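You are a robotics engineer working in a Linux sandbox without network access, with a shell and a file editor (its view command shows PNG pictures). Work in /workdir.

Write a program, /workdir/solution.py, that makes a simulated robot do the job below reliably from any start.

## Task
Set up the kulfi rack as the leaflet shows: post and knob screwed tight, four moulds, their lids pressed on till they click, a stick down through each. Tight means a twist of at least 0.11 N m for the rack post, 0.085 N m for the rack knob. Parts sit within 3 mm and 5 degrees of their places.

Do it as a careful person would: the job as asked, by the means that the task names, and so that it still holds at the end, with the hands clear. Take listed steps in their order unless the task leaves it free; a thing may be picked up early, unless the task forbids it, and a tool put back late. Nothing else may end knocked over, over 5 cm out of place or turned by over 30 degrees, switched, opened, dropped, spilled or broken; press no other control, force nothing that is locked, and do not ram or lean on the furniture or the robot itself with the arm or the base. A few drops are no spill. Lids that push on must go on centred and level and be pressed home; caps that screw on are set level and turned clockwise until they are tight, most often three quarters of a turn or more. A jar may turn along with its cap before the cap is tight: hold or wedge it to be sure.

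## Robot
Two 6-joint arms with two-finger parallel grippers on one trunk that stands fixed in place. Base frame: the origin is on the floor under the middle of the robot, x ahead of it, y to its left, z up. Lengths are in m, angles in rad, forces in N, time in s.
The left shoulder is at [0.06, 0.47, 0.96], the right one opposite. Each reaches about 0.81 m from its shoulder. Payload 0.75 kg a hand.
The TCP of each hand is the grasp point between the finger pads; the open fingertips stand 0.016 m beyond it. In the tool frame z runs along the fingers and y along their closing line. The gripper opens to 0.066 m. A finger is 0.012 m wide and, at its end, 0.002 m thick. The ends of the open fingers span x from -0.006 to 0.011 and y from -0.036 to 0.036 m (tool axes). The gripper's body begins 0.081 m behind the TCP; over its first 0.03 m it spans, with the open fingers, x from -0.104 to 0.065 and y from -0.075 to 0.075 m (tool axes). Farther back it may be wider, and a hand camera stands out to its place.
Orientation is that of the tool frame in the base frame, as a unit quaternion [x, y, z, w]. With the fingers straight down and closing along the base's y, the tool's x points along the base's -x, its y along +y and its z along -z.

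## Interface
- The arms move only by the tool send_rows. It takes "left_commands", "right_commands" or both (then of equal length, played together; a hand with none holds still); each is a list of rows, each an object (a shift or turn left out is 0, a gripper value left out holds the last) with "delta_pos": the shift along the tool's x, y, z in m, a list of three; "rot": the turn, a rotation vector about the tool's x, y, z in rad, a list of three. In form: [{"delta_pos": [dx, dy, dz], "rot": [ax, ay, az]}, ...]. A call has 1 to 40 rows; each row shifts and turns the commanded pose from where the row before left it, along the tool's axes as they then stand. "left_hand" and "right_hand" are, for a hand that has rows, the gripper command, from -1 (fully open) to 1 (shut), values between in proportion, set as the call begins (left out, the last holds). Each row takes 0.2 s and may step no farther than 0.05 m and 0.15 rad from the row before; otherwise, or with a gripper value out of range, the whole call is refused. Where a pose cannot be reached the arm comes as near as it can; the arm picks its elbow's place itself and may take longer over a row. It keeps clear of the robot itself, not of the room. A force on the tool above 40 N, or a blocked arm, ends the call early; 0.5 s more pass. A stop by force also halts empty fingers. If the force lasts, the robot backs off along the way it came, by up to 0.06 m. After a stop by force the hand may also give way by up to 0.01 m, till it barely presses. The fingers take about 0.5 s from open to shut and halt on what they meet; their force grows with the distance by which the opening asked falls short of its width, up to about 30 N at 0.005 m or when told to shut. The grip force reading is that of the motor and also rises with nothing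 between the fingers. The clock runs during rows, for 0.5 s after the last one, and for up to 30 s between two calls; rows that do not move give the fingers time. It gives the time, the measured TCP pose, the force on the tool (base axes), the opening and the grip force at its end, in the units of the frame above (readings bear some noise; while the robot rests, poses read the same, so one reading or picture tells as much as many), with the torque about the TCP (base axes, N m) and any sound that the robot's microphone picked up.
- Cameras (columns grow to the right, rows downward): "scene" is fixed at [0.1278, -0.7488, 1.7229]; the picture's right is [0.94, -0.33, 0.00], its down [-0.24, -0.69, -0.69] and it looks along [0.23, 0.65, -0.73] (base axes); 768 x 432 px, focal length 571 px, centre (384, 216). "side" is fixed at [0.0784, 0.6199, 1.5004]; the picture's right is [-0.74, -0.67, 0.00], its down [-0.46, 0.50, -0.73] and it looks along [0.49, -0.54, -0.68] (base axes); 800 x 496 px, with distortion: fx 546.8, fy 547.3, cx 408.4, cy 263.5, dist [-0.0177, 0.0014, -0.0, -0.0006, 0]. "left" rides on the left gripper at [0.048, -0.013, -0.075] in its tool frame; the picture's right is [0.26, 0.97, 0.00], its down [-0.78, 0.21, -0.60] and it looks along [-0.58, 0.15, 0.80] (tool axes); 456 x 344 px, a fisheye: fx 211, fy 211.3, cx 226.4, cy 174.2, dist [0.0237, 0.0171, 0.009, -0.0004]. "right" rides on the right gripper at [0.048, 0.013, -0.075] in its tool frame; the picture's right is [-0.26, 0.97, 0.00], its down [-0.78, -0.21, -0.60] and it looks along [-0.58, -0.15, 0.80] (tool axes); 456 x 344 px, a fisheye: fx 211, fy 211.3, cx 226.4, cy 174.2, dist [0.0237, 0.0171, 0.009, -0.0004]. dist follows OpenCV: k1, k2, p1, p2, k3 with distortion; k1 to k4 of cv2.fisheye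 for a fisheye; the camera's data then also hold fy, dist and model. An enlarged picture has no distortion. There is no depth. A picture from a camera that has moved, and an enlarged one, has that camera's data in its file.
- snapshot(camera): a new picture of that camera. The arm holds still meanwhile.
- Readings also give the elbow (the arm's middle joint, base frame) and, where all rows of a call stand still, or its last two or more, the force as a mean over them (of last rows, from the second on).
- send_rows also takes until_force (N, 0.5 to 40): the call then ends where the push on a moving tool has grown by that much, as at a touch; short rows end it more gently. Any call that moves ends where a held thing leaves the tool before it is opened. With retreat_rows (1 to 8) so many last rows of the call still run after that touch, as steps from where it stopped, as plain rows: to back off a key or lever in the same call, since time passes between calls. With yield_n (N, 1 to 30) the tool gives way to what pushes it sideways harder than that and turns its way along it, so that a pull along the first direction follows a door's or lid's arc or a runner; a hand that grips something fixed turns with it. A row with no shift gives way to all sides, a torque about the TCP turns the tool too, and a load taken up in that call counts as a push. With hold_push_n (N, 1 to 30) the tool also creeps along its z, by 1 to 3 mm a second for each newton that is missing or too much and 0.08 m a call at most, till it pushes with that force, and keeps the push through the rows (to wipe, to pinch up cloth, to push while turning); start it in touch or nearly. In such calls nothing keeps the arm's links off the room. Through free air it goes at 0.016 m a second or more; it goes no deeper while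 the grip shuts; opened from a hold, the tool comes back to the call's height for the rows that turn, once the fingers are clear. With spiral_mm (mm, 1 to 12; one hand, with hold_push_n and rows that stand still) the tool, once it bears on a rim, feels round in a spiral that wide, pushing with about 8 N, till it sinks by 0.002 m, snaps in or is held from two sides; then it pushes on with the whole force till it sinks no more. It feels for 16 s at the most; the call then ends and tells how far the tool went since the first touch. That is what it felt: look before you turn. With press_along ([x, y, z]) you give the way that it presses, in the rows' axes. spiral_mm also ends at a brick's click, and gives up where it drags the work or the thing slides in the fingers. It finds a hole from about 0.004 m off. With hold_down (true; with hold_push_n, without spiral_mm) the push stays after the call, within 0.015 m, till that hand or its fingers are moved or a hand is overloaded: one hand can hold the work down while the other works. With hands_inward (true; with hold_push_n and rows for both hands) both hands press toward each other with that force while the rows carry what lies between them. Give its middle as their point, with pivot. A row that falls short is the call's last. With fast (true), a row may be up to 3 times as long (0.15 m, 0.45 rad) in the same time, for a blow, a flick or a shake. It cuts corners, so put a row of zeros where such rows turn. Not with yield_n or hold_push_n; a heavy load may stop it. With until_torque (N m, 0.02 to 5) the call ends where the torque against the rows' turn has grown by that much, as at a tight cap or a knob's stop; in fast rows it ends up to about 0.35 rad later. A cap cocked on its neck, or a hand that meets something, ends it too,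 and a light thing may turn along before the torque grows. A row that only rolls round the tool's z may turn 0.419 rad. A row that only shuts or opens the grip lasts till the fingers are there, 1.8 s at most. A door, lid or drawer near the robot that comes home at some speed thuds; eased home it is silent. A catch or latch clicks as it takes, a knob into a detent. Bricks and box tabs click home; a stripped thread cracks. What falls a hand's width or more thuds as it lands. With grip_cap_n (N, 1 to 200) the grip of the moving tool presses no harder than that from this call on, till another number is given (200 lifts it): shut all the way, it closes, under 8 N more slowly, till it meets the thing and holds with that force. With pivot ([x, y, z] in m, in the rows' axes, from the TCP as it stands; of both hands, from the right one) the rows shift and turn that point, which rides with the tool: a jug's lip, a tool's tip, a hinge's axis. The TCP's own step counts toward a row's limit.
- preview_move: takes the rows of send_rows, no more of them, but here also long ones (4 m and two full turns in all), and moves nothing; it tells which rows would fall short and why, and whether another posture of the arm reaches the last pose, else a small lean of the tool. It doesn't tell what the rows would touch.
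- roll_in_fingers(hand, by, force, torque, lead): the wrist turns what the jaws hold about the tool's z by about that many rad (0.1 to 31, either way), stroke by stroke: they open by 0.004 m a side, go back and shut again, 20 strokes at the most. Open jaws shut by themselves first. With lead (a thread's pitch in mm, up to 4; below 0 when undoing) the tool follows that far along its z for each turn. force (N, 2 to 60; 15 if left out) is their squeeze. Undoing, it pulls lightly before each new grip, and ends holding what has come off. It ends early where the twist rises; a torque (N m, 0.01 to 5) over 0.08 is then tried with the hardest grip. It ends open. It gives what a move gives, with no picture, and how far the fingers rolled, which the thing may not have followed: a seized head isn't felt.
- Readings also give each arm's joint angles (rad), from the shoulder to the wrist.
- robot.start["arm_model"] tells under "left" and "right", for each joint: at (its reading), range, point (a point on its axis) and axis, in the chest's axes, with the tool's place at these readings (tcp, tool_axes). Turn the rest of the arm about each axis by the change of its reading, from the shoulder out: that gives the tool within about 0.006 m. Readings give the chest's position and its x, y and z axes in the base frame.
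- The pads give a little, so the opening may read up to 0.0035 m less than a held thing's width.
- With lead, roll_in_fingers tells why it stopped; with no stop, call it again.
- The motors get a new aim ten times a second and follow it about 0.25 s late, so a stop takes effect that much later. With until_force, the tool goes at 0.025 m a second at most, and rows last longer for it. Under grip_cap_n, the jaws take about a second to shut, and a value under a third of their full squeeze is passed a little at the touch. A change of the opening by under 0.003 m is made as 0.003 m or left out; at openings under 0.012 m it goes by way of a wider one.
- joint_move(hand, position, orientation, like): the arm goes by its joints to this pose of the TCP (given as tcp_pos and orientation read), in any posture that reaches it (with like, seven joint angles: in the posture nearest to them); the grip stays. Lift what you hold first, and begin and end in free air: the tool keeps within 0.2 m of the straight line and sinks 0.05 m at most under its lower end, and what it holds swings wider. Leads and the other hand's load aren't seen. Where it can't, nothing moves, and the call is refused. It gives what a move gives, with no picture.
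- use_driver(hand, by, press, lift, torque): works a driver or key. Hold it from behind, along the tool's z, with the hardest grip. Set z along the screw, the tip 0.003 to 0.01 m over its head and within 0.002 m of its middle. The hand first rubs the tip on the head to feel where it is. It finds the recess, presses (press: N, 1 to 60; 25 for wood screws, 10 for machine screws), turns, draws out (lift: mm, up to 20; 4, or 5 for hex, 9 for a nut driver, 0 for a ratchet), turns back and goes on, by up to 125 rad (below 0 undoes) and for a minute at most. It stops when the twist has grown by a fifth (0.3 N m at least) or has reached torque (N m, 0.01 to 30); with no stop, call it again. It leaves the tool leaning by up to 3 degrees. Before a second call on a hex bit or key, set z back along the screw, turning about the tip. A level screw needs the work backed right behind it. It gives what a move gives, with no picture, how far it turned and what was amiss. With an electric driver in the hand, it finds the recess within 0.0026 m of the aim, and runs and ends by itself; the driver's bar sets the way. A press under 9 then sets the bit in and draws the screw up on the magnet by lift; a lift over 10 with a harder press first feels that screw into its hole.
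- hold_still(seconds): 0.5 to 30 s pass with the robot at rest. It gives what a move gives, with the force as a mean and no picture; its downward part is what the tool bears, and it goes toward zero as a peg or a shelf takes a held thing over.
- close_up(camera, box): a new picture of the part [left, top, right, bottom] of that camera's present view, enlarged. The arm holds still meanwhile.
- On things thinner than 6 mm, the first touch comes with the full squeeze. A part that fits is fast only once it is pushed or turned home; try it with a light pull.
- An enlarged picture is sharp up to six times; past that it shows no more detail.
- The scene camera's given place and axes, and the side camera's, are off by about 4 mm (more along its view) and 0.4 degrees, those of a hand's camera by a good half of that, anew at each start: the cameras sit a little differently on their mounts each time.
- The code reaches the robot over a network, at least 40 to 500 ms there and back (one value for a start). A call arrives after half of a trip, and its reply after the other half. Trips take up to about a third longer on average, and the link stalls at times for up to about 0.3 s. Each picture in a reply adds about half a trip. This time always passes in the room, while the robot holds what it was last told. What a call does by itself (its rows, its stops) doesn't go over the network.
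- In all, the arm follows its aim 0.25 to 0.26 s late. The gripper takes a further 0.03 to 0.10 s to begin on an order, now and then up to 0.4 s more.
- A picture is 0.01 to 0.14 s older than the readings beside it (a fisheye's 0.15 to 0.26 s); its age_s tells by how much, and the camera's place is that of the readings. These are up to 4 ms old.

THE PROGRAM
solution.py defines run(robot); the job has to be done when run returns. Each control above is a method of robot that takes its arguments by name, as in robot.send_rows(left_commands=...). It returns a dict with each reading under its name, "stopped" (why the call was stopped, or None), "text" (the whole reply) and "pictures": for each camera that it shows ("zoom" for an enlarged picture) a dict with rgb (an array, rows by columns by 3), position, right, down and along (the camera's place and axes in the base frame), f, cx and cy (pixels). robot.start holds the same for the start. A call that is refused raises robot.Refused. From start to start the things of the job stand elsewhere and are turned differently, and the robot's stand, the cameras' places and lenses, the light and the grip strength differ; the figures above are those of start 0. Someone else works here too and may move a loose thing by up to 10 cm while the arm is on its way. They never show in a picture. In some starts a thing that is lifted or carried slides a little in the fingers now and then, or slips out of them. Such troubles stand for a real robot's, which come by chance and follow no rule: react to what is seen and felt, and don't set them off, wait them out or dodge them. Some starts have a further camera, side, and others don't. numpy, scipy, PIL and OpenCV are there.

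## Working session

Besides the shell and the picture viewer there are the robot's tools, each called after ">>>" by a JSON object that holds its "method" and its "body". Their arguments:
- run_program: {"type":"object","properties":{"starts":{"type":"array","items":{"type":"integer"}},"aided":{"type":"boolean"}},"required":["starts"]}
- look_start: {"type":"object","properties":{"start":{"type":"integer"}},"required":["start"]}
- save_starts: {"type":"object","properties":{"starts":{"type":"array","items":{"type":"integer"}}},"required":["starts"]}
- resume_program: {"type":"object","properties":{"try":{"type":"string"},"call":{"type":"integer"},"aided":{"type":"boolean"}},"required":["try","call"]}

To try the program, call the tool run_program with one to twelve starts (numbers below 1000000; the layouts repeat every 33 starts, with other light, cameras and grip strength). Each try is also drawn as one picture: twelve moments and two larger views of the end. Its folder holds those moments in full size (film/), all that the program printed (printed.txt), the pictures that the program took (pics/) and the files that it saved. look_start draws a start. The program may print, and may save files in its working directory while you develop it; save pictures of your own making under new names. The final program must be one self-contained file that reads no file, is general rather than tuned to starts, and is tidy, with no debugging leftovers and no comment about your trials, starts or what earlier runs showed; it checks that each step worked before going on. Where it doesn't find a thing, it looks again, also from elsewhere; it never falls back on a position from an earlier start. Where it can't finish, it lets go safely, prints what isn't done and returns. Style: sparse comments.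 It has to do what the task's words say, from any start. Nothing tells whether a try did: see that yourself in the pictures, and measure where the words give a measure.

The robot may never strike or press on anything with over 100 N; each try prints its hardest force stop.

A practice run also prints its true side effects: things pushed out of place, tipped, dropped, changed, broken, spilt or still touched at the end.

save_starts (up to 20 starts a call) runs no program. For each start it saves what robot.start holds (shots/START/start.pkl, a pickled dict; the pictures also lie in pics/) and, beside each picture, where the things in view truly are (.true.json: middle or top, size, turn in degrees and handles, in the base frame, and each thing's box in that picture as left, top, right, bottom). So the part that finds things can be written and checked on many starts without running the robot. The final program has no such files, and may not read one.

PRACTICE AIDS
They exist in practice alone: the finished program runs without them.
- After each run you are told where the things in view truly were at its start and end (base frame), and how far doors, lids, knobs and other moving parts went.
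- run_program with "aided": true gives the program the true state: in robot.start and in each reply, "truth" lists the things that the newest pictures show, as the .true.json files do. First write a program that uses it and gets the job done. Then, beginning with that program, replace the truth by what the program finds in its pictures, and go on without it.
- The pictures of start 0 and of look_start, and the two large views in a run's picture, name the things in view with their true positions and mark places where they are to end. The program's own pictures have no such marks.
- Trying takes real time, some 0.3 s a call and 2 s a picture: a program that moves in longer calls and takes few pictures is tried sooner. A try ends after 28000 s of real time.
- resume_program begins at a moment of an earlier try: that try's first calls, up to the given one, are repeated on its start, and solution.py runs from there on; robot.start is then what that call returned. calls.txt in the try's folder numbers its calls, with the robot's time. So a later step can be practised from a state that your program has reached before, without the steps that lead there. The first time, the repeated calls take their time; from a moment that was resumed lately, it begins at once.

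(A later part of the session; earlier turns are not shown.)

```bash
cd /workdir; cut -c1-420 runs/012_start12/log.txt | grep -v '^pic'
```

```text
1 l sync [274.1, 96.2, 1067.5] lag [1.0, -1.0, -10.0] F [1.0, -4.0, 1.0] Tz 0 op 66.1 0 
2 r sync [330.3, -127.5, 1035.5] lag [0.0, 0.0, -10.0] F [-5.0, -6.0, -5.0] Tz 0 op 66.1 0 
6 r send 15 [318.7, -319.3, 953.6] lag [-1.0, 0.0, -7.0] F [8.0, 5.0, 2.0] Tz -0.05 op 66.1 0 
  go miss [0.0, -1.0, -4.0, -7.0, 8.0, -1.0] q [0.52, -0.03, 2.01, -0.0, 0.99, 0.0]
mount [-2.3868, 1.3382, 5.9738, -2.1992, -0.7476, 1.0038] (119, np.float64(0.7362633379436828)) [0.2354, 0.3541, 0.2945, 3.1943, 3.3577, 2.2565]
sight [-3.9, 6.2, 2.3] [4.06, -0.22, -4.15] 662 0.6932
10 l send 12 [288.9, 149.5, 949.2] lag [-2.0, -0.0, -15.0] F [6.0, -10.0, 1.0] Tz 0.06 op 66.1 0 
  go miss [0.0, 1.0, 1.0, 1.0, -0.0, 2.0] q [-0.99, 0.27, 1.67, 0.09, 1.05, -0.5]
mount [-0.7473, -1.5956, -3.1535, -2.3496, -0.87, 5.4499] (111, np.float64(0.7395692549378642)) [0.2765, 0.3862, 0.3454, 3.2717, 3.4743, 2.3393]
sight [-5.4, -1.9, -2.0] [-1.43, -1.19, -0.3] 695 0.5984
14 r send 10 [298.8, -420.5, 1021.2] lag [-2.0, 1.0, -8.0] F [2.0, 1.0, -6.0] Tz -0.01 op 66.1 0 
  go miss [1.0, 1.0, -1.0, 1.0, 10.0, -2.0] q [0.21, -0.29, 1.98, -0.01, 1.27, 0.04]
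plan [np.float64(inf), np.float64(inf), np.float64(inf), np.float64(inf), np.float64(inf), np.float64(2.6), np.float64(2.0)] 0.0396 <[0.3052, 0.0807, 0.8322] z[-0.75, -0.433, -0.5]> <[0.4687, -0.1187, 0.9294] z[0.224, -0.837, -0.5]>
21 l send 28 {'left_hand': -0.21212121212121215} [306.0, 81.5, 882.0] lag [-2.0, 2.0, -6.0] F [-10.0, 6.0, 3.0] Tz 0.09 op 39.9 0 
  go miss [-1.0, -1.0, 0.0, -5.0, 6.0, 1.0] q [-0.65, 0.93, 1.21, -0.93, 1.58, 2.25]
sight [-0.1, 1.6, -3.1] [-0.11, 0.04, 0.49] 218 0.6676 ('post', '<[0.3052, 0.0804, 0.7416] z[0.0, -0.0, 1.0]>', 66, np.float64(0.5))
24 l send 8 [308.4, 80.4, 853.9] lag [0.0, 2.0, -3.0] F [-4.0, 4.0, 4.0] Tz -0.23 op 39.9 0 
25 l send 2 [305.3, 80.5, 851.2] lag [2.0, 1.0, -3.0] F [2.0, -1.0, 4.0] Tz 0.08 op 39.9 0 
sight [0.3, 0.2, -0.2] [-0.04, 0.09, -0.01] 293 0.6003
28 l send 6 [304.0, 82.4, 831.9] lag [0.0, 2.0, -2.0] F [-2.0, 2.0, 4.0] Tz -0.1 op 39.9 0 
29 l send 2 [305.1, 80.3, 832.3] lag [-1.0, 4.0, -4.0] F [-10.0, 9.0, 4.0] Tz -0.28 op 39.9 0 
31 l send 4 {'left_hand': 1.0} [305.6, 79.9, 832.2] lag [-1.0, 3.0, -4.0] F [-11.0, 12.0, 6.0] Tz 0.19 op 20.6 32 
35 l send 15 [302.6, 81.8, 874.0] lag [-2.0, 3.0, -24.0] F [1.0, -0.0, -8.0] Tz 0.26 op 20.6 32 
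sight [-0.1, 0.1, 0.1] [0.06, -0.0, -0.0] 124 0.7898
sight [0.0, -0.0, 0.2] [0.02, -0.02, -0.02] 225 0.6991 ('post', '<[0.3014, 0.0823, 0.7821] z[0.031, -0.013, 0.999]>', 94, np.float64(0.56))
hold <[0.08, -0.0012, 0.0465] z[-0.86, 0.006, -0.511]>
42 l send 24 [467.2, -121.3, 974.1] lag [-1.0, 1.0, -9.0] F [-2.0, 3.0, 3.0] Tz -0.03 op 20.6 32 
  go miss [3.0, 1.0, -3.0, -1.0, -5.0, 6.0] q [-0.94, 0.98, 0.79, -0.26, 0.35, 0.31]
sight [3.0, 1.3, 3.3] [0.23, -0.33, -0.11] 354 0.7281
sight [-0.1, 0.1, 0.3] [0.03, 0.01, 0.02] 479 0.697 ('post', '<[0.4704, -0.1199, 0.8859] z[0.01, -0.021, 1.0]>', 130, np.float64(0.61))
hold <[0.0784, -0.0008, 0.0476] z[-0.869, 0.009, -0.494]>
46 l send 8 [468.0, -117.9, 949.2] lag [0.0, 1.0, -8.0] F [2.0, -2.0, 4.0] Tz -0.14 op 20.6 32 
sight [0.5, -0.7, 0.5] [0.06, -0.01, 0.07] 454 0.7379
sight [0.0, -0.2, 0.1] [0.01, 0.01, 0.01] 575 0.7052 ('post', '<[0.4705, -0.12, 0.8575] z[-0.003, -0.006, 1.0]>', 127, np.float64(0.6))
hold <[0.0783, -0.0008, 0.0477] z[-0.87, 0.009, -0.493]>
49 l send 3 [467.7, -117.4, 942.0] lag [0.0, 1.0, -8.0] F [2.0, -1.0, 4.0] Tz -0.14 op 20.6 32 
foot [0.1, -0.1, 11.7]
52 l send 8 [466.9, -117.7, 935.0] lag [-0.0, 1.0, -8.0] F [0.0, 0.0, 3.0] Tz -0.16 op 20.6 32 
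foot [-0.7, -0.2, 4.7]
54 l send 8 [467.2, -118.6, 934.6] lag [-0.0, -0.0, -2.0] F [-1.0, 1.0, 7.0] Tz -0.14 op 20.6 31 
foot [-0.1, -2.0, 4.3]
59 l send 19 [468.9, -118.2, 934.2] lag [-2.0, -1.0, -4.0] F [-15.0, 14.0, 4.0] Tz 0.26 op 20.6 32 
foot [-0.2, -2.0, 3.9]
62 l send 4 {'left_hand': -0.21212121212121215} [468.9, -118.1, 934.1] lag [-2.0, -1.0, -4.0] F [0.0, -0.0, 0.0] Tz -0.07 op 39.5 0 
65 l send 12 [469.2, -100.4, 971.8] lag [0.0, -2.0, -39.0] F [18.0, -18.0, -2.0] Tz 0.21 op 39.5 0 
TRUE [([0.469, -0.12, 0.897], -31.0, 0), ([0.28, 0.262, 0.757], 83.0, 0), ([0.469, -0.12, 0.794], -90.0, 0)]
72 l send 27 [299.1, 419.9, 1027.3] lag [2.0, -1.0, -5.0] F [9.0, -2.0, 2.0] Tz 0.01 op 39.5 0 
  go miss [1.0, 0.0, -7.0, 7.0, 30.0, -1.0] q [-0.21, -0.29, 1.98, 0.01, 1.27, -0.04]
78 r send 26 {'right_hand': -0.09090909090909083} [469.7, -120.0, 962.9] lag [-0.0, -2.0, -7.0] F [-13.0, -11.0, -4.0] Tz -0.03 op 36 0 
  go miss [-1.0, -0.0, 9.0, 12.0, -14.0, -2.0] q [0.71, 0.9, 0.61, 0.0, 1.64, 0.0]
sight [-0.5, -2.6, -6.4] [0.27, -0.08, -0.23] 838 0.6965 ('rack', '<[0.4692, -0.1205, 0.7416] z[-0.001, 0.002, 1.0]>', 349, np.float64(0.69)) ('post', '<[0.469, -0.1205, 0.8433] z[-0.007, -0.002, 1.0]>', 92, np.float64(0.67))
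80 r send 3 [469.8, -121.4, 941.5] lag [1.0, -2.0, -24.0] F [17.0, 15.0, 3.0] Tz 0.02 op 36 0 
82 r send 4 [468.3, -121.2, 944.2] lag [0.0, -2.0, -26.0] F [12.0, 10.0, 0.0] Tz -0.05 op 36 0 
84 r send 3 [469.1, -119.9, 947.6] lag [0.0, -2.0, -29.0] F [1.0, 0.0, -6.0] Tz 0.06 op 36 0 
85 r send 3 [468.9, -119.9, 950.3] lag [1.0, -1.0, -27.0] F [13.0, 10.0, 0.0] Tz 0.04 op 36 0 
86 r send 2 [468.9, -119.8, 953.1] lag [2.0, -1.0, -26.0] F [15.0, 14.0, 2.0] Tz 0 op 36 0 
88 r send 2 [467.1, -120.6, 953.4] lag [0.0, -1.0, -25.0] F [18.0, 15.0, 4.0] Tz 0.01 op 36 0 
89 r send 2 [466.8, -120.7, 955.2] lag [-1.0, -1.0, -9.0] F [-11.0, -8.0, -3.0] Tz -0.03 op 36 0 
90 r send 2 [469.0, -121.4, 955.8] lag [-2.0, -2.0, -7.0] F [-10.0, -10.0, -1.0] Tz -0.06 op 36 0 
sight [-0.4, -0.3, -0.4] [0.09, -0.04, 0.01] 832 0.6941 ('post', '<[0.469, -0.1204, 0.8435] z[-0.011, -0.005, 1.0]>', 99, np.float64(0.65))
94 r send 7 [469.1, -122.0, 934.4] lag [0.0, -2.0, -3.0] F [2.0, 2.0, 4.0] Tz -0.06 op 36 0 
95 r send 2 [467.7, -120.6, 931.6] lag [-0.0, -2.0, -6.0] F [-3.0, -4.0, 2.0] Tz -0.04 op 36 0 
148 r roll [468.3, -121.5, 936.1] lag [0.0, -3.0, -2.0] F [0.0, 0.0, -1.0] Tz 0.03 op 21 16 ['fingers rolled: 4.73', 'strokes: 6', 'stopped: the arm has no room for the strokes']
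TRUE [([0.469, -0.122, 0.896], 58.0, 0), ([0.28, 0.262, 0.757], 83.0, 0), ([0.469, -0.122, 0.794], -91.0, 0)]
174 r roll [467.8, -122.7, 939.0] lag [-0.0, -4.0, 1.0] F [7.0, 6.0, 3.0] Tz 0.02 op 21 15 ['fingers rolled: 0.227', 'strokes: 3', 'stopped: the arm has no room for the strokes']
TRUE [([0.469, -0.122, 0.896], 46.0, 0), ([0.28, 0.262, 0.757], 83.0, 0), ([0.469, -0.122, 0.794], -91.0, 0)]
200 r roll [468.0, -123.4, 939.6] lag [-0.0, -5.0, 1.0] F [0.0, -0.0, 0.0] Tz 0.09 op 21 16 ['fingers rolled: 0.279', 'strokes: 3', 'stopped: the arm has no room for the strokes']
TRUE [([0.469, -0.122, 0.896], 32.0, 0), ([0.28, 0.262, 0.757], 83.0, 0), ([0.469, -0.122, 0.794], -91.0, 0)]
202 r sync [468.0, -123.3, 939.8] lag [-3.0, -0.0, -14.0] F [-14.0, -11.0, -6.0] Tz 0.04 op 20.6 31 
203 r send 4 {'right_hand': -0.09090909090909083} [469.2, -122.9, 939.7] lag [-1.0, 0.0, -14.0] F [9.0, 7.0, 3.0] Tz -0.03 op 35.7 0 
206 r send 10 [468.8, -122.6, 978.4] lag [-1.0, -0.0, -9.0] F [-13.0, -11.0, -4.0] Tz -0.01 op 35.7 0 
sight [-0.4, 0.1, -0.7] [0.06, 0.19, -0.11] 784 0.6913 ('rack', '<[0.4695, -0.1216, 0.7414] z[-0.002, 0.001, 1.0]>', 399, np.float64(0.62)) ('post', '<[0.4693, -0.1213, 0.8411] z[0.004, -0.001, 1.0]>', 75, np.float64(0.67))
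213 r send 25 [298.8, -420.3, 1025.7] lag [0.0, 0.0, -5.0] F [8.0, 3.0, 4.0] Tz -0.07 op 35.7 0 
  go miss [1.0, 0.0, -6.0, -6.0, 17.0, 2.0] q [0.21, -0.29, 1.98, -0.01, 1.27, 0.04]
plan [np.float64(inf), np.float64(inf), np.float64(inf), np.float64(inf), np.float64(inf), np.float64(3.9), np.float64(4.2)] 0.04402 <[0.2832, 0.2652, 0.7691] z[-0.542, -0.542, -0.643]> <[0.4668, -0.1174, 0.9652] z[0.383, -0.663, -0.643]>
219 l send 26 {'left_hand': -0.6363636363636362} [286.0, 264.4, 822.8] lag [-2.0, 2.0, -1.0] F [-7.0, 3.0, 4.0] Tz -0.16 op 53.6 0 
  go miss [-3.0, 1.0, -4.0, 5.0, 7.0, -1.0] q [-0.28, 0.66, 1.93, -0.8, 1.21, 2.62]
sight [1.1, -0.3, -0.0] [-0.09, -0.19, 0.15] 323 0.6177 ('knob', '<[0.2786, 0.2604, 0.7422] z[-0.0, -0.0, 1.0]>', 75, np.float64(0.64))
223 l send 10 [286.7, 264.7, 789.8] lag [-0.0, 1.0, -0.0] F [-2.0, 0.0, 4.0] Tz -0.15 op 53.6 0 
224 l send 2 [282.7, 265.1, 789.0] lag [2.0, 0.0, -1.0] F [1.0, -1.0, 3.0] Tz 0.13 op 53.6 0 
sight [0.5, 0.3, 0.3] [-0.01, -0.08, 0.03] 213 0.4578
227 l send 7 [282.5, 265.1, 769.3] lag [-3.0, 1.0, -0.0] F [-5.0, 2.0, 5.0] Tz -0.06 op 53.6 0 
229 l send 2 [283.3, 264.9, 768.4] lag [-2.0, 1.0, -1.0] F [-7.0, 4.0, 6.0] Tz -0.01 op 53.6 0 
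230 l send 4 {'left_hand': 1.0} [283.6, 264.8, 768.2] lag [-2.0, 1.0, -1.0] F [-2.0, 2.0, 7.0] Tz -0.1 op 34.3 32 
234 l send 15 [282.3, 264.9, 817.2] lag [-2.0, 1.0, -11.0] F [8.0, -3.0, -8.0] Tz 0.14 op 34.3 32 
sight [0.1, 0.8, 0.5] [0.03, 0.01, 0.02] 253 0.6348
sight [0.1, 0.2, 0.1] [0.02, 0.0, -0.02] 298 0.6257 ('knob', '<[0.2793, 0.2603, 0.7911] z[-0.015, -0.017, 1.0]>', 42, np.float64(0.59))
hold <[0.0167, 0.0001, 0.0219] z[-0.78, -0.003, -0.626]>
243 l send 29 [463.2, -116.0, 1001.7] lag [1.0, 1.0, -9.0] F [-4.0, 8.0, 1.0] Tz 0.05 op 34.3 32 
  go miss [1.0, -1.0, 3.0, -12.0, -8.0, 3.0] q [-1.02, 1.02, 0.53, 0.27, 0.74, -0.35]
sight [0.7, 0.3, -0.1] [-0.02, 0.09, -0.31] 455 0.7086
sight [0.4, -0.1, -0.2] [-0.02, 0.02, -0.04] 534 0.6883 ('knob', '<[0.4643, -0.1174, 0.9768] z[0.023, -0.016, 1.0]>', 70, np.float64(0.59))
hold <[0.0182, -0.0008, 0.0167] z[-0.788, 0.004, -0.616]>
246 l send 6 [468.5, -119.3, 981.1] lag [2.0, 1.0, -7.0] F [0.0, 0.0, 3.0] Tz 0.09 op 34.3 32 
sight [0.1, 0.3, 0.1] [-0.01, -0.04, -0.03] 515 0.6873
sight [0.0, 0.1, -0.1] [-0.0, -0.01, -0.01] 594 0.687 ('knob', '<[0.4695, -0.1204, 0.9559] z[0.013, -0.014, 1.0]>', 74, np.float64(0.66))
hold <[0.0183, -0.0008, 0.017] z[-0.796, 0.007, -0.605]>
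249 l send 3 [468.3, -120.4, 976.8] lag [3.0, -0.0, -26.0] F [12.0, -19.0, 4.0] Tz 0.08 op 34.3 32 
250 l send 2 [467.9, -119.5, 976.8] lag [3.0, -1.0, -24.0] F [14.0, -20.0, 4.0] Tz 0.07 op 34.3 32 
foot [0.2, -0.5, 13.8]
253 l send 10 [467.9, -119.5, 976.8] lag [3.0, -0.0, -16.0] F [3.0, -5.0, 2.0] Tz -0.07 op 34.3 32 
foot [0.2, -0.6, 13.9]
258 l send 17 [468.0, -120.3, 976.8] lag [3.0, -1.0, -9.0] F [9.0, -16.0, 9.0] Tz 0.11 op 34.3 32 
foot [0.7, -1.7, 13.9]
263 l send 22 [468.0, -120.1, 976.7] lag [-1.0, -2.0, 9.0] F [-14.0, 14.0, 6.0] Tz 0.18 op 34.3 32 
foot [-0.8, -1.6, 13.7]
266 l send 4 {'left_hand': -0.6363636363636362} [468.2, -120.0, 976.6] lag [-1.0, -2.0, 9.0] F [3.0, -4.0, 2.0] Tz -0.16 op 54.2 0 ['heard: thud, thud']
269 l send 12 [464.2, -104.8, 1010.1] lag [2.0, -4.0, -45.0] F [0.0, -2.0, -6.0] Tz 0.13 op 54.2 0 
TRUE [([0.469, -0.122, 0.896], 17.0, 0), ([0.525, -0.569, 0.745], -17.0, 180), ([0.469, -0.122, 0.794], -91.0, 0)]
276 l send 26 [296.0, 419.6, 1020.5] lag [3.0, -3.0, -5.0] F [9.0, -3.0, 2.0] Tz -0.02 op 54.2 0 
  go miss [4.0, 0.0, -0.0, 4.0, 18.0, -1.0] q [-0.21, -0.29, 1.98, 0.01, 1.27, -0.04]
282 r send 25 {'right_hand': -0.5151515151515151} [468.5, -120.6, 1004.5] lag [0.0, -1.0, -8.0] F [-16.0, -15.0, -7.0] Tz 0.03 op 49.7 0 
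  go miss [0.0, -1.0, 5.0, 5.0, -5.0, -2.0] q [0.71, 0.93, 0.43, 0.0, 1.79, 0.0]
sight [-0.6, -0.8, -0.4] [0.12, -0.02, -0.21] 890 0.6505 ('rack', '<[0.4685, -0.122, 0.7414] z[-0.002, 0.002, 1.0]>', 307, np.float64(0.62)) ('knob', '<[0.4673, -0.1219, 0.9413] z[-0.0, -0.0, 1.0]>', 69, np.float64(0.1))
285 r send 6 [467.7, -120.9, 981.7] lag [1.0, -0.0, -26.0] F [19.0, 17.0, 5.0] Tz -0.05 op 49.7 0 
286 r send 3 [467.5, -122.0, 986.3] lag [1.0, -0.0, -29.0] F [-1.0, -2.0, -6.0] Tz 0.02 op 49.7 0 
sight [0.1, -0.2, 0.1] [0.0, -0.09, 0.01] 843 0.6388 ('knob', '<[0.4676, -0.1219, 0.942] z[-0.001, 0.0, 1.0]>', 82, np.float64(0.16))
289 r send 6 [468.3, -121.4, 969.8] lag [1.0, -1.0, -25.0] F [18.0, 15.0, 5.0] Tz -0.02 op 49.7 0 
290 r send 2 [467.8, -121.1, 968.8] lag [1.0, -1.0, -26.0] F [10.0, 9.0, -1.0] Tz 0.03 op 49.7 0 
292 r send 2 [467.4, -121.3, 969.5] lag [0.0, -0.0, -26.0] F [19.0, 16.0, 4.0] Tz -0.05 op 49.7 0 
293 r send 2 [466.7, -121.6, 969.7] lag [-0.0, 0.0, -26.0] F [4.0, 3.0, -3.0] Tz 0.04 op 49.7 0 
294 r send 2 [467.1, -121.6, 970.0] lag [-1.0, -0.0, -21.0] F [9.0, 8.0, 2.0] Tz 0 op 49.7 0 
299 r roll [467.8, -121.6, 971.3] lag [-1.0, -0.0, -20.0] F [-3.0, -3.0, -3.0] Tz 0.01 op 0 16 ['fingers rolled: 0.0', 'strokes: 0', 'stopped: the jaws are shut, and hold nothing']
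TRUE [([0.469, -0.122, 0.896], 17.0, 0), ([0.525, -0.569, 0.745], -17.0, 180), ([0.469, -0.122, 0.794], -91.0, 0)]
302 r roll [467.8, -121.9, 971.8] lag [-1.0, -0.0, -19.0] F [-1.0, -0.0, -3.0] Tz 0.01 op 0 16 ['fingers rolled: 0.0', 'strokes: 0', 'stopped: the jaws are shut, and hold nothing']
TRUE [([0.469, -0.122, 0.896], 17.0, 0), ([0.525, -0.569, 0.745], -17.0, 180), ([0.469, -0.122, 0.794], -91.0, 0)]
305 r roll [467.9, -121.9, 972.3] lag [-0.0, -0.0, -19.0] F [1.0, 1.0, -3.0] Tz 0.01 op 0 15 ['fingers rolled: 0.0', 'strokes: 0', 'stopped: the jaws are shut, and hold nothing']
TRUE [([0.469, -0.122, 0.896], 17.0, 0), ([0.525, -0.569, 0.745], -17.0, 180), ([0.469, -0.122, 0.794], -91.0, 0)]
306 r sync [468.1, -121.8, 972.0] lag [-0.0, 1.0, -21.0] F [13.0, 11.0, 3.0] Tz -0.02 op 0 16 
308 r send 4 {'right_hand': -0.5151515151515151} [467.9, -122.5, 970.2] lag [-0.0, -0.0, -23.0] F [4.0, 4.0, -2.0] Tz 0.01 op 50 0 
311 r send 10 [467.6, -123.0, 1015.4] lag [-0.0, -0.0, -9.0] F [-6.0, -6.0, -4.0] Tz -0.06 op 50 0 
sight [-0.2, -0.0, -0.3] [0.05, 0.02, -0.08] 895 0.6451 ('rack', '<[0.4684, -0.122, 0.7413] z[-0.002, 0.002, 1.0]>', 301, np.float64(0.62)) ('knob', '<[0.4687, -0.1205, 0.9376] z[-0.001, 0.0, 1.0]>', 59, np.float64(0.13))
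318 r send 24 [297.6, -418.6, 1025.1] lag [-0.0, 2.0, -5.0] F [7.0, 3.0, 5.0] Tz 0 op 50 0 
  go miss [2.0, -1.0, -5.0, -5.0, 26.0, 0.0] q [0.21, -0.29, 1.98, -0.01, 1.27, 0.04]
```

```bash
cd /workdir; wc -l dev/*.py; cat dev/mk.sh; cat dev/vis.py
```

```text
  212 dev/arm.py
   29 dev/bundle.py
   54 dev/core0.py
   35 dev/dbg.py
   76 dev/devlog.py
   16 dev/e1.py
   23 dev/e2.py
   29 dev/e3.py
   21 dev/e4.py
   35 dev/e5.py
    9 dev/f1.py
   69 dev/f2.py
   20 dev/g1.py
    9 dev/g2.py
   10 dev/g3.py
   52 dev/geo.py
   46 dev/mdl.py
   15 dev/mont.py
   65 dev/plan.py
   13 dev/plot.py
   12 dev/summ.py
   12 dev/t1.py
   28 dev/t2.py
   10 dev/t3.py
   16 dev/t4.py
   13 dev/t5.py
   15 dev/t6.py
   30 dev/t7.py
   14 dev/t8.py
   20 dev/t9.py
   13 dev/top.py
  385 dev/vis.py
 1406 total
cd /workdir; cat dev/vis.py dev/mdl.py dev/arm.py dev/plan.py dev/devlog.py dev/$1.py > solution.py
from functools import lru_cache

import numpy as np
import cv2
from scipy.ndimage import gaussian_filter1d, maximum_filter1d
from scipy.spatial import ConvexHull
from scipy.spatial.transform import Rotation

X, Y, Z = np.eye(3)


def unit(v):
    v = np.asarray(v, float)
    return v / (np.linalg.norm(v, axis=-1, keepdims=True) + 1e-12)


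def rot(v):
    return Rotation.from_rotvec(v).as_matrix()


def rotvec(R):
    return Rotation.from_matrix(R).as_rotvec()


def swing(a, b):
    """The shortest turn that takes direction a to direction b."""
    n = np.cross(unit(a), unit(b))
    return rot(unit(n) * np.arctan2(np.linalg.norm(n), unit(a) @ unit(b)))


class Pose:
    def __init__(self, p=(0, 0, 0), R=np.eye(3)):
        self.p, self.R = np.array(p, float), np.array(R, float)

    def __matmul__(self, other):
        if isinstance(other, Pose):
            return Pose(self @ other.p, self.R @ other.R)
        return np.asarray(other, float) @ self.R.T + self.p

    @property
    def inv(self):
        return Pose(-self.p @ self.R, self.R.T)

    @property
    def z(self):
        return self.R[:, 2]

    def shifted(self, d):
        return Pose(self.p + d, self.R)

    def twisted(self, t):
        return Pose(self.p + t[:3], rot(t[3:]) @ self.R)

    def twist_to(self, other):
        return np.r_[other.p - self.p, rotvec(other.R @ self.R.T)]

    def toward(self, other, share):
        return self.twisted(share * self.twist_to(other))


# ---------------------------------------------------------------- shapes

OTHER, GREEN, STEEL, WOOD, PINK, BLACK = range(6)
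# log(R/G), log(B/G) and weighted log brightness, all against the green board
TINT = np.array([[.2, .1, 0], [0, 0, 0], [.17, .17, 0], [.42, -.2, 0], [.75, .4, 0], [.15, .17, -.45]])


def ring(z, r, at=(0, 0)):
    a = np.linspace(0, 2 * np.pi, int(np.clip(r * 6000 + .4, 24, 130)), endpoint=False)
    return (np.c_[at[0] + r * np.cos(a), at[1] + r * np.sin(a), 0 * a + z],
            np.c_[-np.sin(a), np.cos(a), 0 * a])


def segment(a, b):
    n = int(np.clip(np.linalg.norm(b - a) / .001 + .4, 3, 200))
    return a + (b - a) * ((np.arange(n) + .5) / n)[:, None], np.tile(unit(b - a), (n, 1))


def joined(lines):
    return [np.vstack(part) for part in zip(*lines)]


class Cone:
    """A frustum along z."""

    def __init__(self, stuff, z0, z1, r0, r1=None, at=(0, 0)):
        self.stuff, self.z0, self.z1, self.r0, self.r1 = stuff, z0, z1, r0, r1 or r0
        self.at, self.slope = np.array([*at, 0]), (self.r1 - r0) / (z1 - z0)
        self.rims = [ring(z0, r0, at), ring(z1, self.r1, at)]
        self.centre, self.radius = self.at + Z * (z0 + z1) / 2, np.hypot((z1 - z0) / 2, max(r0, self.r1))
        rings = np.linspace([z0, r0], [z1, self.r1], min(int((z1 - z0) / .005), 30) + 2)
        self.points = np.vstack([ring(z, r, at)[0][::6] for z, r in rings])

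    def moved(self, d):
        return Cone(self.stuff, self.z0 + d[2], self.z1 + d[2], self.r0, self.r1, (self.at + d)[:2])

    def edges(self, eye):
        e = eye - self.at
        c = (self.r0 + self.slope * (e[2] - self.z0)) / (np.hypot(e[0], e[1]) + 1e-9)
        lines = list(self.rims)
        for side in (-1, 1) if abs(c) < 1 else ():
            a = np.arctan2(e[1], e[0]) + side * np.arccos(c)
            u = np.array([np.cos(a), np.sin(a), 0])
            lines.append(segment(self.at + u * self.r0 + Z * self.z0, self.at + u * self.r1 + Z * self.z1))
        return joined(lines)

    def hit(self, eye, d):
        e = eye - self.at
        ta, tb = (self.z0 - e[2]) / d[:, 2], (self.z1 - e[2]) / d[:, 2]
        t0, t1 = np.maximum(np.minimum(ta, tb), 0), np.maximum(ta, tb)
        r, dr = self.r0 + self.slope * (e[2] - self.z0), self.slope * d[:, 2]
        a, b, c = (d[:, :2] ** 2).sum(1) - dr ** 2, d[:, :2] @ e[:2] - r * dr, e[:2] @ e[:2] - r * r
        disc = b * b - a * c
        t = (-b - np.sqrt(np.abs(disc))) / (a + 1e-15)
        t = np.where((disc > 0) & (t > t0), t, np.inf)
        t = np.where((a * t0 + 2 * b) * t0 + c < 0, t0, t)
        return np.where(t < t1, t, np.inf)

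    def gap(self, P):
        P = P - self.at
        z = np.clip(P[:, 2], self.z0, self.z1)
        out = np.c_[np.hypot(P[:, 0], P[:, 1]) - self.r0 - self.slope * (z - self.z0),
                    np.maximum(self.z0 - P[:, 2], P[:, 2] - self.z1)]
        return np.linalg.norm(np.maximum(out, 0), axis=1) + np.minimum(out.max(1), 0)


class Hull:
    """A convex solid; with holes, a thin plate in the xy plane."""

    def __init__(self, stuff, points, holes=(), bore=0.):
        self.stuff, self.holes, self.bore = stuff, np.array(holes).reshape(-1, 2), bore
        hull = ConvexHull(points)
        self.planes, P = np.unique(hull.equations.round(7), axis=0), hull.points
        creases = {tuple(sorted(np.delete(hull.simplices[i], k))) for i, near in enumerate(hull.neighbors)
                   for k, j in enumerate(near) if hull.equations[i, :3] @ hull.equations[j, :3] < .95}
        lines = [segment(P[i], P[j]) for i, j in sorted(creases)]
        lines += [ring(z, bore, at) for at in self.holes for z in (P[:, 2].min(), P[:, 2].max())]
        self.lines, self.centre = joined(lines), (P.min(0) + P.max(0)) / 2
        self.radius, self.points = np.linalg.norm(P - self.centre, axis=1).max(), np.vstack([P, self.lines[0][::5]])

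    def edges(self, eye):
        return self.lines

    def hit(self, eye, d):
        rate = d @ self.planes[:, :3].T + 1e-12
        t = -(self.planes[:, :3] @ eye + self.planes[:, 3]) / rate
        t0, t1 = np.where(rate < 0, t, 0).max(1), np.where(rate > 0, t, np.inf).min(1)
        solid = (t0 < t1) & (t1 > 0)
        for at in self.holes:
            solid &= np.maximum(*(np.linalg.norm(eye[:2] + s[:, None] * d[:, :2] - at, axis=1)
                                  for s in (t0, t1))) > self.bore
        return np.where(solid, t0, np.inf)

    def gap(self, P):
        gap = (P @ self.planes[:, :3].T + self.planes[:, 3]).max(1)
        for at in self.holes:
            gap = np.maximum(gap, self.bore - np.linalg.norm(P[:, :2] - at, axis=1))
        return gap


def box(stuff, xs, ys, zs, **holes):
    return Hull(stuff, [(x, y, z) for x in xs for y in ys for z in zs], **holes)


class Body:
    def __init__(self, name, pieces, pose, traced=True):
        self.name, self.pieces, self.pose, self.traced = name, list(pieces), pose, traced

    def at(self, pose):
        return Body(self.name, self.pieces, pose)


class Obstacles:
    def __init__(self, bodies):
        self.pieces = [(body.pose.inv, piece, body.pose @ piece.points) for body in bodies for piece in body.pieces]
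        self.names = [body.name for body in bodies for _ in body.pieces]
        self.centres = np.array([body.pose @ piece.centre for body in bodies for piece in body.pieces])
        self.radii = np.array([piece.radius for _, piece, _ in self.pieces])

    def gap(self, bodies, enough=.02, least=-1):
        """The clearance of the bodies; it is only worked out between least and enough."""
        gap = enough
        for body in bodies:
            centres = body.pose @ [piece.centre for piece in body.pieces]
            radii, back = np.array([piece.radius for piece in body.pieces]), body.pose.inv
            rough = np.linalg.norm(self.centres[:, None] - centres, axis=2) - self.radii[:, None] - radii
            for i in np.flatnonzero(rough.min(1) < gap):
                into, other, points = self.pieces[i]
                near = [p for p, g in zip(body.pieces, other.gap(into @ centres) - radii) if g < gap]
                if near:
                    found = other.gap(into @ (body.pose @ np.vstack([p.points for p in near]))).min()
                    if other.radius < .15:
                        found = min(found, *(p.gap(back @ points).min() for p in near))
                    if found < gap:
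                        gap, self.nearest = found, self.names[i]
                    if gap < least:
                        return gap
        return gap


def cast(bodies, eye, rays):
    """Distance, material and body index of what each ray meets first."""
    far, stuff, which = np.full(len(rays), 9.), np.full(len(rays), OTHER), np.full(len(rays), -1)
    for i, body in enumerate(bodies):
        e, d = body.pose.inv @ eye, rays @ body.pose.R + 1e-12
        for piece in body.pieces:
            c = piece.centre - e
            near = np.flatnonzero(c @ c - (d @ c) ** 2 < piece.radius ** 2)
            if len(near):
                t = piece.hit(e, d[near])
                first = t < far[near]
                near = near[first]
                far[near], stuff[near], which[near] = t[first], piece.stuff, i
    return far, stuff, which


# ---------------------------------------------------------------- pictures

class View:
    def __init__(self, pic):
        axes = np.array([pic['right'], pic['down'], pic['along']], float).T
        self.read = Pose(pic['position'], Rotation.from_matrix(axes).as_matrix())
        self.f = np.array([pic['f'], pic.get('fy', pic['f'])])
        self.c = np.array([pic['cx'], pic['cy']]) - .5
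        self.fisheye = pic.get('model') == 'fisheye'
        k = np.array(pic.get('dist', np.zeros(4)), float)
        self.k = np.r_[k[3::-1] if self.fisheye else k[1::-1], 1]
        self.rgb = cv2.GaussianBlur(np.asarray(pic['rgb'], np.float32), (0, 0), .6)
        self.size = np.array(self.rgb.shape[1::-1])
        L = np.log(self.rgb + 10)
        self.tint = np.dstack([L[..., 0] - L[..., 1], L[..., 2] - L[..., 1], .3 * L[..., 1]])
        greenish = (self.tint[..., :2].max(2) < -.04) & (self.tint[..., 1] > -.45) & (self.rgb[..., 1] > 70)
        self.board = np.median(self.tint[greenish], 0) if greenish.sum() > 200 else np.array([-.1, -.2, 1.55])

    def px(self, Q):
        """Pixels of points given in the camera's frame."""
        r = np.hypot(Q[..., 0], Q[..., 1]) + 1e-12
        t = np.arctan2(r, Q[..., 2])
        t = np.minimum(t, 1.7) if self.fisheye else np.tan(np.minimum(t, 1.2))
        return Q[..., :2] * (t * np.polyval(self.k, t * t) / r)[..., None] * self.f + self.c

    def rays(self, uv):
        n = (np.asarray(uv, float) - self.c) / self.f
        t = d = np.hypot(n[..., 0], n[..., 1]) + 1e-12
        for _ in range(10):
            t = .4 * t + .6 * d / np.polyval(self.k, t * t)
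        t = t if self.fisheye else np.arctan(t)
        return np.concatenate([n * (np.sin(t) / d)[..., None], np.cos(t)[..., None]], -1)

    def shows(self, uv, margin=2):
        inside = ((uv >= margin) & (uv < self.size - 1 - margin)).all(-1)
        return inside & (np.linalg.norm(uv - self.c, axis=-1) < 236) if self.fisheye else inside

    def sample(self, image, uv):
        return cv2.remap(image, uv.astype(np.float32), None, cv2.INTER_CUBIC, borderMode=cv2.BORDER_REPLICATE)


class Outline:
    """The visible outlines of some bodies in one view, and the picture's edges across them."""
    STEP = .5

    def __init__(self, view, camera, bodies, traced, reach):
        eye, found = camera.p, []
        for i in traced:
            body = bodies[i]
            P, T = joined([piece.edges(body.pose.inv @ eye) for piece in body.pieces])
            found.append((body.pose @ P, T @ body.pose.R.T, np.full((len(P), 1), i)))
        P, T, owner = joined(found)
        Q = camera.inv @ P
        uv = view.px(Q)
        keep = np.flatnonzero(view.shows(uv, 4))
        keep = keep[cast(bodies, eye, unit(P[keep] - eye))[0] > np.linalg.norm(Q[keep], axis=1) - .001]
        along = view.px(Q[keep] + 1e-5 * T[keep] @ camera.R) - uv[keep]
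        normal = unit(along)[:, ::-1] * [1, -1]
        (da, a, ia), (db, b, ib) = (cast(bodies, eye, view.rays(uv[keep] + s * normal) @ camera.R.T) for s in (-.4, .4))
        outline = ((ia != ib) | (a != b) | (np.abs(da - db) > .005)) & ~((a == BLACK) & (b == BLACK))
        chosen = np.flatnonzero(outline)
        chosen = chosen[np.unique((uv[keep][chosen] // 3) @ [1, 4096], return_index=True)[1]]
        keep, normal = keep[chosen], normal[chosen]
        a, b = (cast(bodies, eye, view.rays(uv[keep] + s * normal) @ camera.R.T)[1] for s in (-2, 2))
        clear = (a == BLACK) | (b == BLACK)
        clear = ~clear | np.array([bodies[i].pieces[0].stuff == BLACK for i in owner[keep, 0]], bool)
        keep, normal, a, b = keep[clear], normal[clear], a[clear], b[clear]
        self.P, self.owner, self.uv, self.normal, self.keep = P[keep], owner[keep, 0], uv[keep], normal, keep
        # pixels across the outline for each metre that a point moves
        self.gain = np.stack([((view.px(Q[keep] + 1e-6 * e) - self.uv) * normal).sum(1) for e in camera.R], 1) * 1e6
        self.offsets = np.arange(-reach - 2, reach + 2.1, self.STEP)
        if not len(keep):
            self.score = self.place = np.zeros((0, len(self.offsets)))
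            return
        grid = self.uv[:, None] + self.offsets[:, None] * normal[:, None]
        side = normal[:, None, ::-1] * [1, -1]
        rgb, tint = (sum(view.sample(image, grid + s * side) for s in (-1, 0, 1)) / 3 for image in (view.rgb, view.tint))
        slope = np.linalg.norm(np.gradient(rgb, self.STEP, axis=1), axis=2)
        before, after = np.roll(slope, 1, 1), np.roll(slope, -1, 1)
        peak = (slope > before) & (slope >= after) & view.shows(grid)
        peak[:, :4] = peak[:, -4:] = False
        self.place = self.offsets + self.STEP * .5 * peak * (after - before) / (np.abs(before + after - 2 * slope) + 1e-6)
        expected = TINT[a] - TINT[b]
        match = ((np.roll(tint, 4, 1) - np.roll(tint, -4, 1)) @ expected[..., None])[..., 0]
        match = np.clip(1.4 * match / ((expected ** 2).sum(1)[:, None] + 1e-9), 0, 1)
        match[(a == b) | (a == OTHER) | (b == OTHER)] = .5
        strength = slope / (rgb.mean(2) + 40)
        self.score = peak * match * strength ** 2 / (strength ** 2 + .05 ** 2)


class Fit:
    """Refines poses against the edges in pictures taken from one place.

    free maps the camera (a Body without pieces) and any bodies to matrices whose columns
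    are the twists of one standard deviation; riders move along with the camera.
    """

    def __init__(self, views, camera, bodies, free, traced, riders=()):
        self.views, self.camera, self.bodies, self.free = views, camera, bodies, free
        self.traced = [i for i, body in enumerate(bodies) if body in traced]
        self.riders = {body: camera.pose.inv @ body.pose for body in riders}
        self.origin = {body: body.pose for body in free}
        ends = np.cumsum([0] + [A.shape[1] for A in free.values()])
        self.span = {body: slice(*ends[i:i + 2]) for i, body in enumerate(free)}
        self.x, self.cov = np.zeros(ends[-1]), np.eye(ends[-1])
        self.search()
        for reach, blurs in ((7, (3, 2, 1.5)), (4, (1.5, 1, .8)), (3, (.9, .7, .6))):
            self.trace(reach)
            self.settle(blurs)

    def place(self, x):
        self.x = x
        for body, A in self.free.items():
            body.pose = self.origin[body].twisted(A @ x[self.span[body]])
        for body, offset in self.riders.items():
            body.pose = self.camera.pose @ offset

    def trace(self, reach):
        found = [Outline(view, self.camera.pose, self.bodies, self.traced, reach) for view in self.views]
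        self.outlines, self.offsets = found, found[0].offsets
        P, gain, self.owner, self.score, self.where = (
            np.concatenate([getattr(o, key) for o in found]) for key in ('P', 'gain', 'owner', 'score', 'place'))
        self.J = np.zeros((len(P), len(self.x)))
        for body, A in self.free.items():
            sign = -np.ones(len(P)) if body is self.camera else self.owner == self.bodies.index(body)
            self.J[:, self.span[body]] = sign[:, None] * np.c_[gain, np.cross(P - body.pose.p, gain)] @ A

    def search(self):
        self.trace(1)
        if len(self.J) < 8:
            return
        spread = np.percentile(np.linalg.norm(self.J, axis=1), 80)
        if spread < 1.2:
            return
        self.trace(int(min(3.5 * spread + 3, 60)))
        pick = np.arange(0, len(self.J), 1 + len(self.J) // 400)
        J, rng = self.J[pick], np.random.default_rng(0)
        mean, cov = np.zeros(len(self.x)), 1.5 * np.eye(len(self.x))
        for blur in np.geomspace(max(spread / 3, 1.5), 1.5, 5) / Outline.STEP:
            field = gaussian_filter1d(maximum_filter1d(self.score[pick], 2 * int(blur) + 1, axis=1), blur / 2, axis=1)
            field[:, [0, -1]] = field.mean(1, keepdims=True)
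            tries = rng.multivariate_normal(mean, cov, 1500)
            cell = np.clip((tries @ J.T - self.offsets[0]) / Outline.STEP + .5, 0, len(self.offsets) - 1).astype(int)
            worth = field[np.arange(len(J)), cell].mean(1) - .004 * (tries ** 2).sum(1)
            best = tries[np.argsort(-worth)[:40]]
            mean, cov = best[:12].mean(0), 1.5 * np.atleast_2d(np.cov(best.T)) + 1e-6 * np.eye(len(mean))
        self.place(mean)

    def settle(self, blurs):
        step = np.zeros(len(self.x))
        for blur in np.repeat(blurs, 3):
            miss = self.where - (self.J @ step)[:, None]
            w = self.score ** 2 * np.exp(-.5 * (miss / blur) ** 2)
            miss = (w * miss).sum(1) / (w.sum(1) + 1e-12)
            weight = w.sum(1) / (w.sum(1) + .08)
            Jw = self.J.T * weight / (1.6 * blur) ** 2
            self.cov = np.linalg.inv(Jw @ self.J + np.eye(len(step)))
            step = step + self.cov @ (Jw @ miss - self.x - step)
        self.miss, self.weight = miss, weight
        self.place(self.x + step)

    def seen(self, body):
        """How many outline points of the body are in view, and the share that the pictures bear out."""
        mine = self.weight[self.owner == self.bodies.index(body)]
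        return len(mine), mine.mean() if len(mine) else 0.

    def covariance(self, body):
        A, s = self.free[body], self.span[body]
        return A @ self.cov[s, s] @ A.T
```

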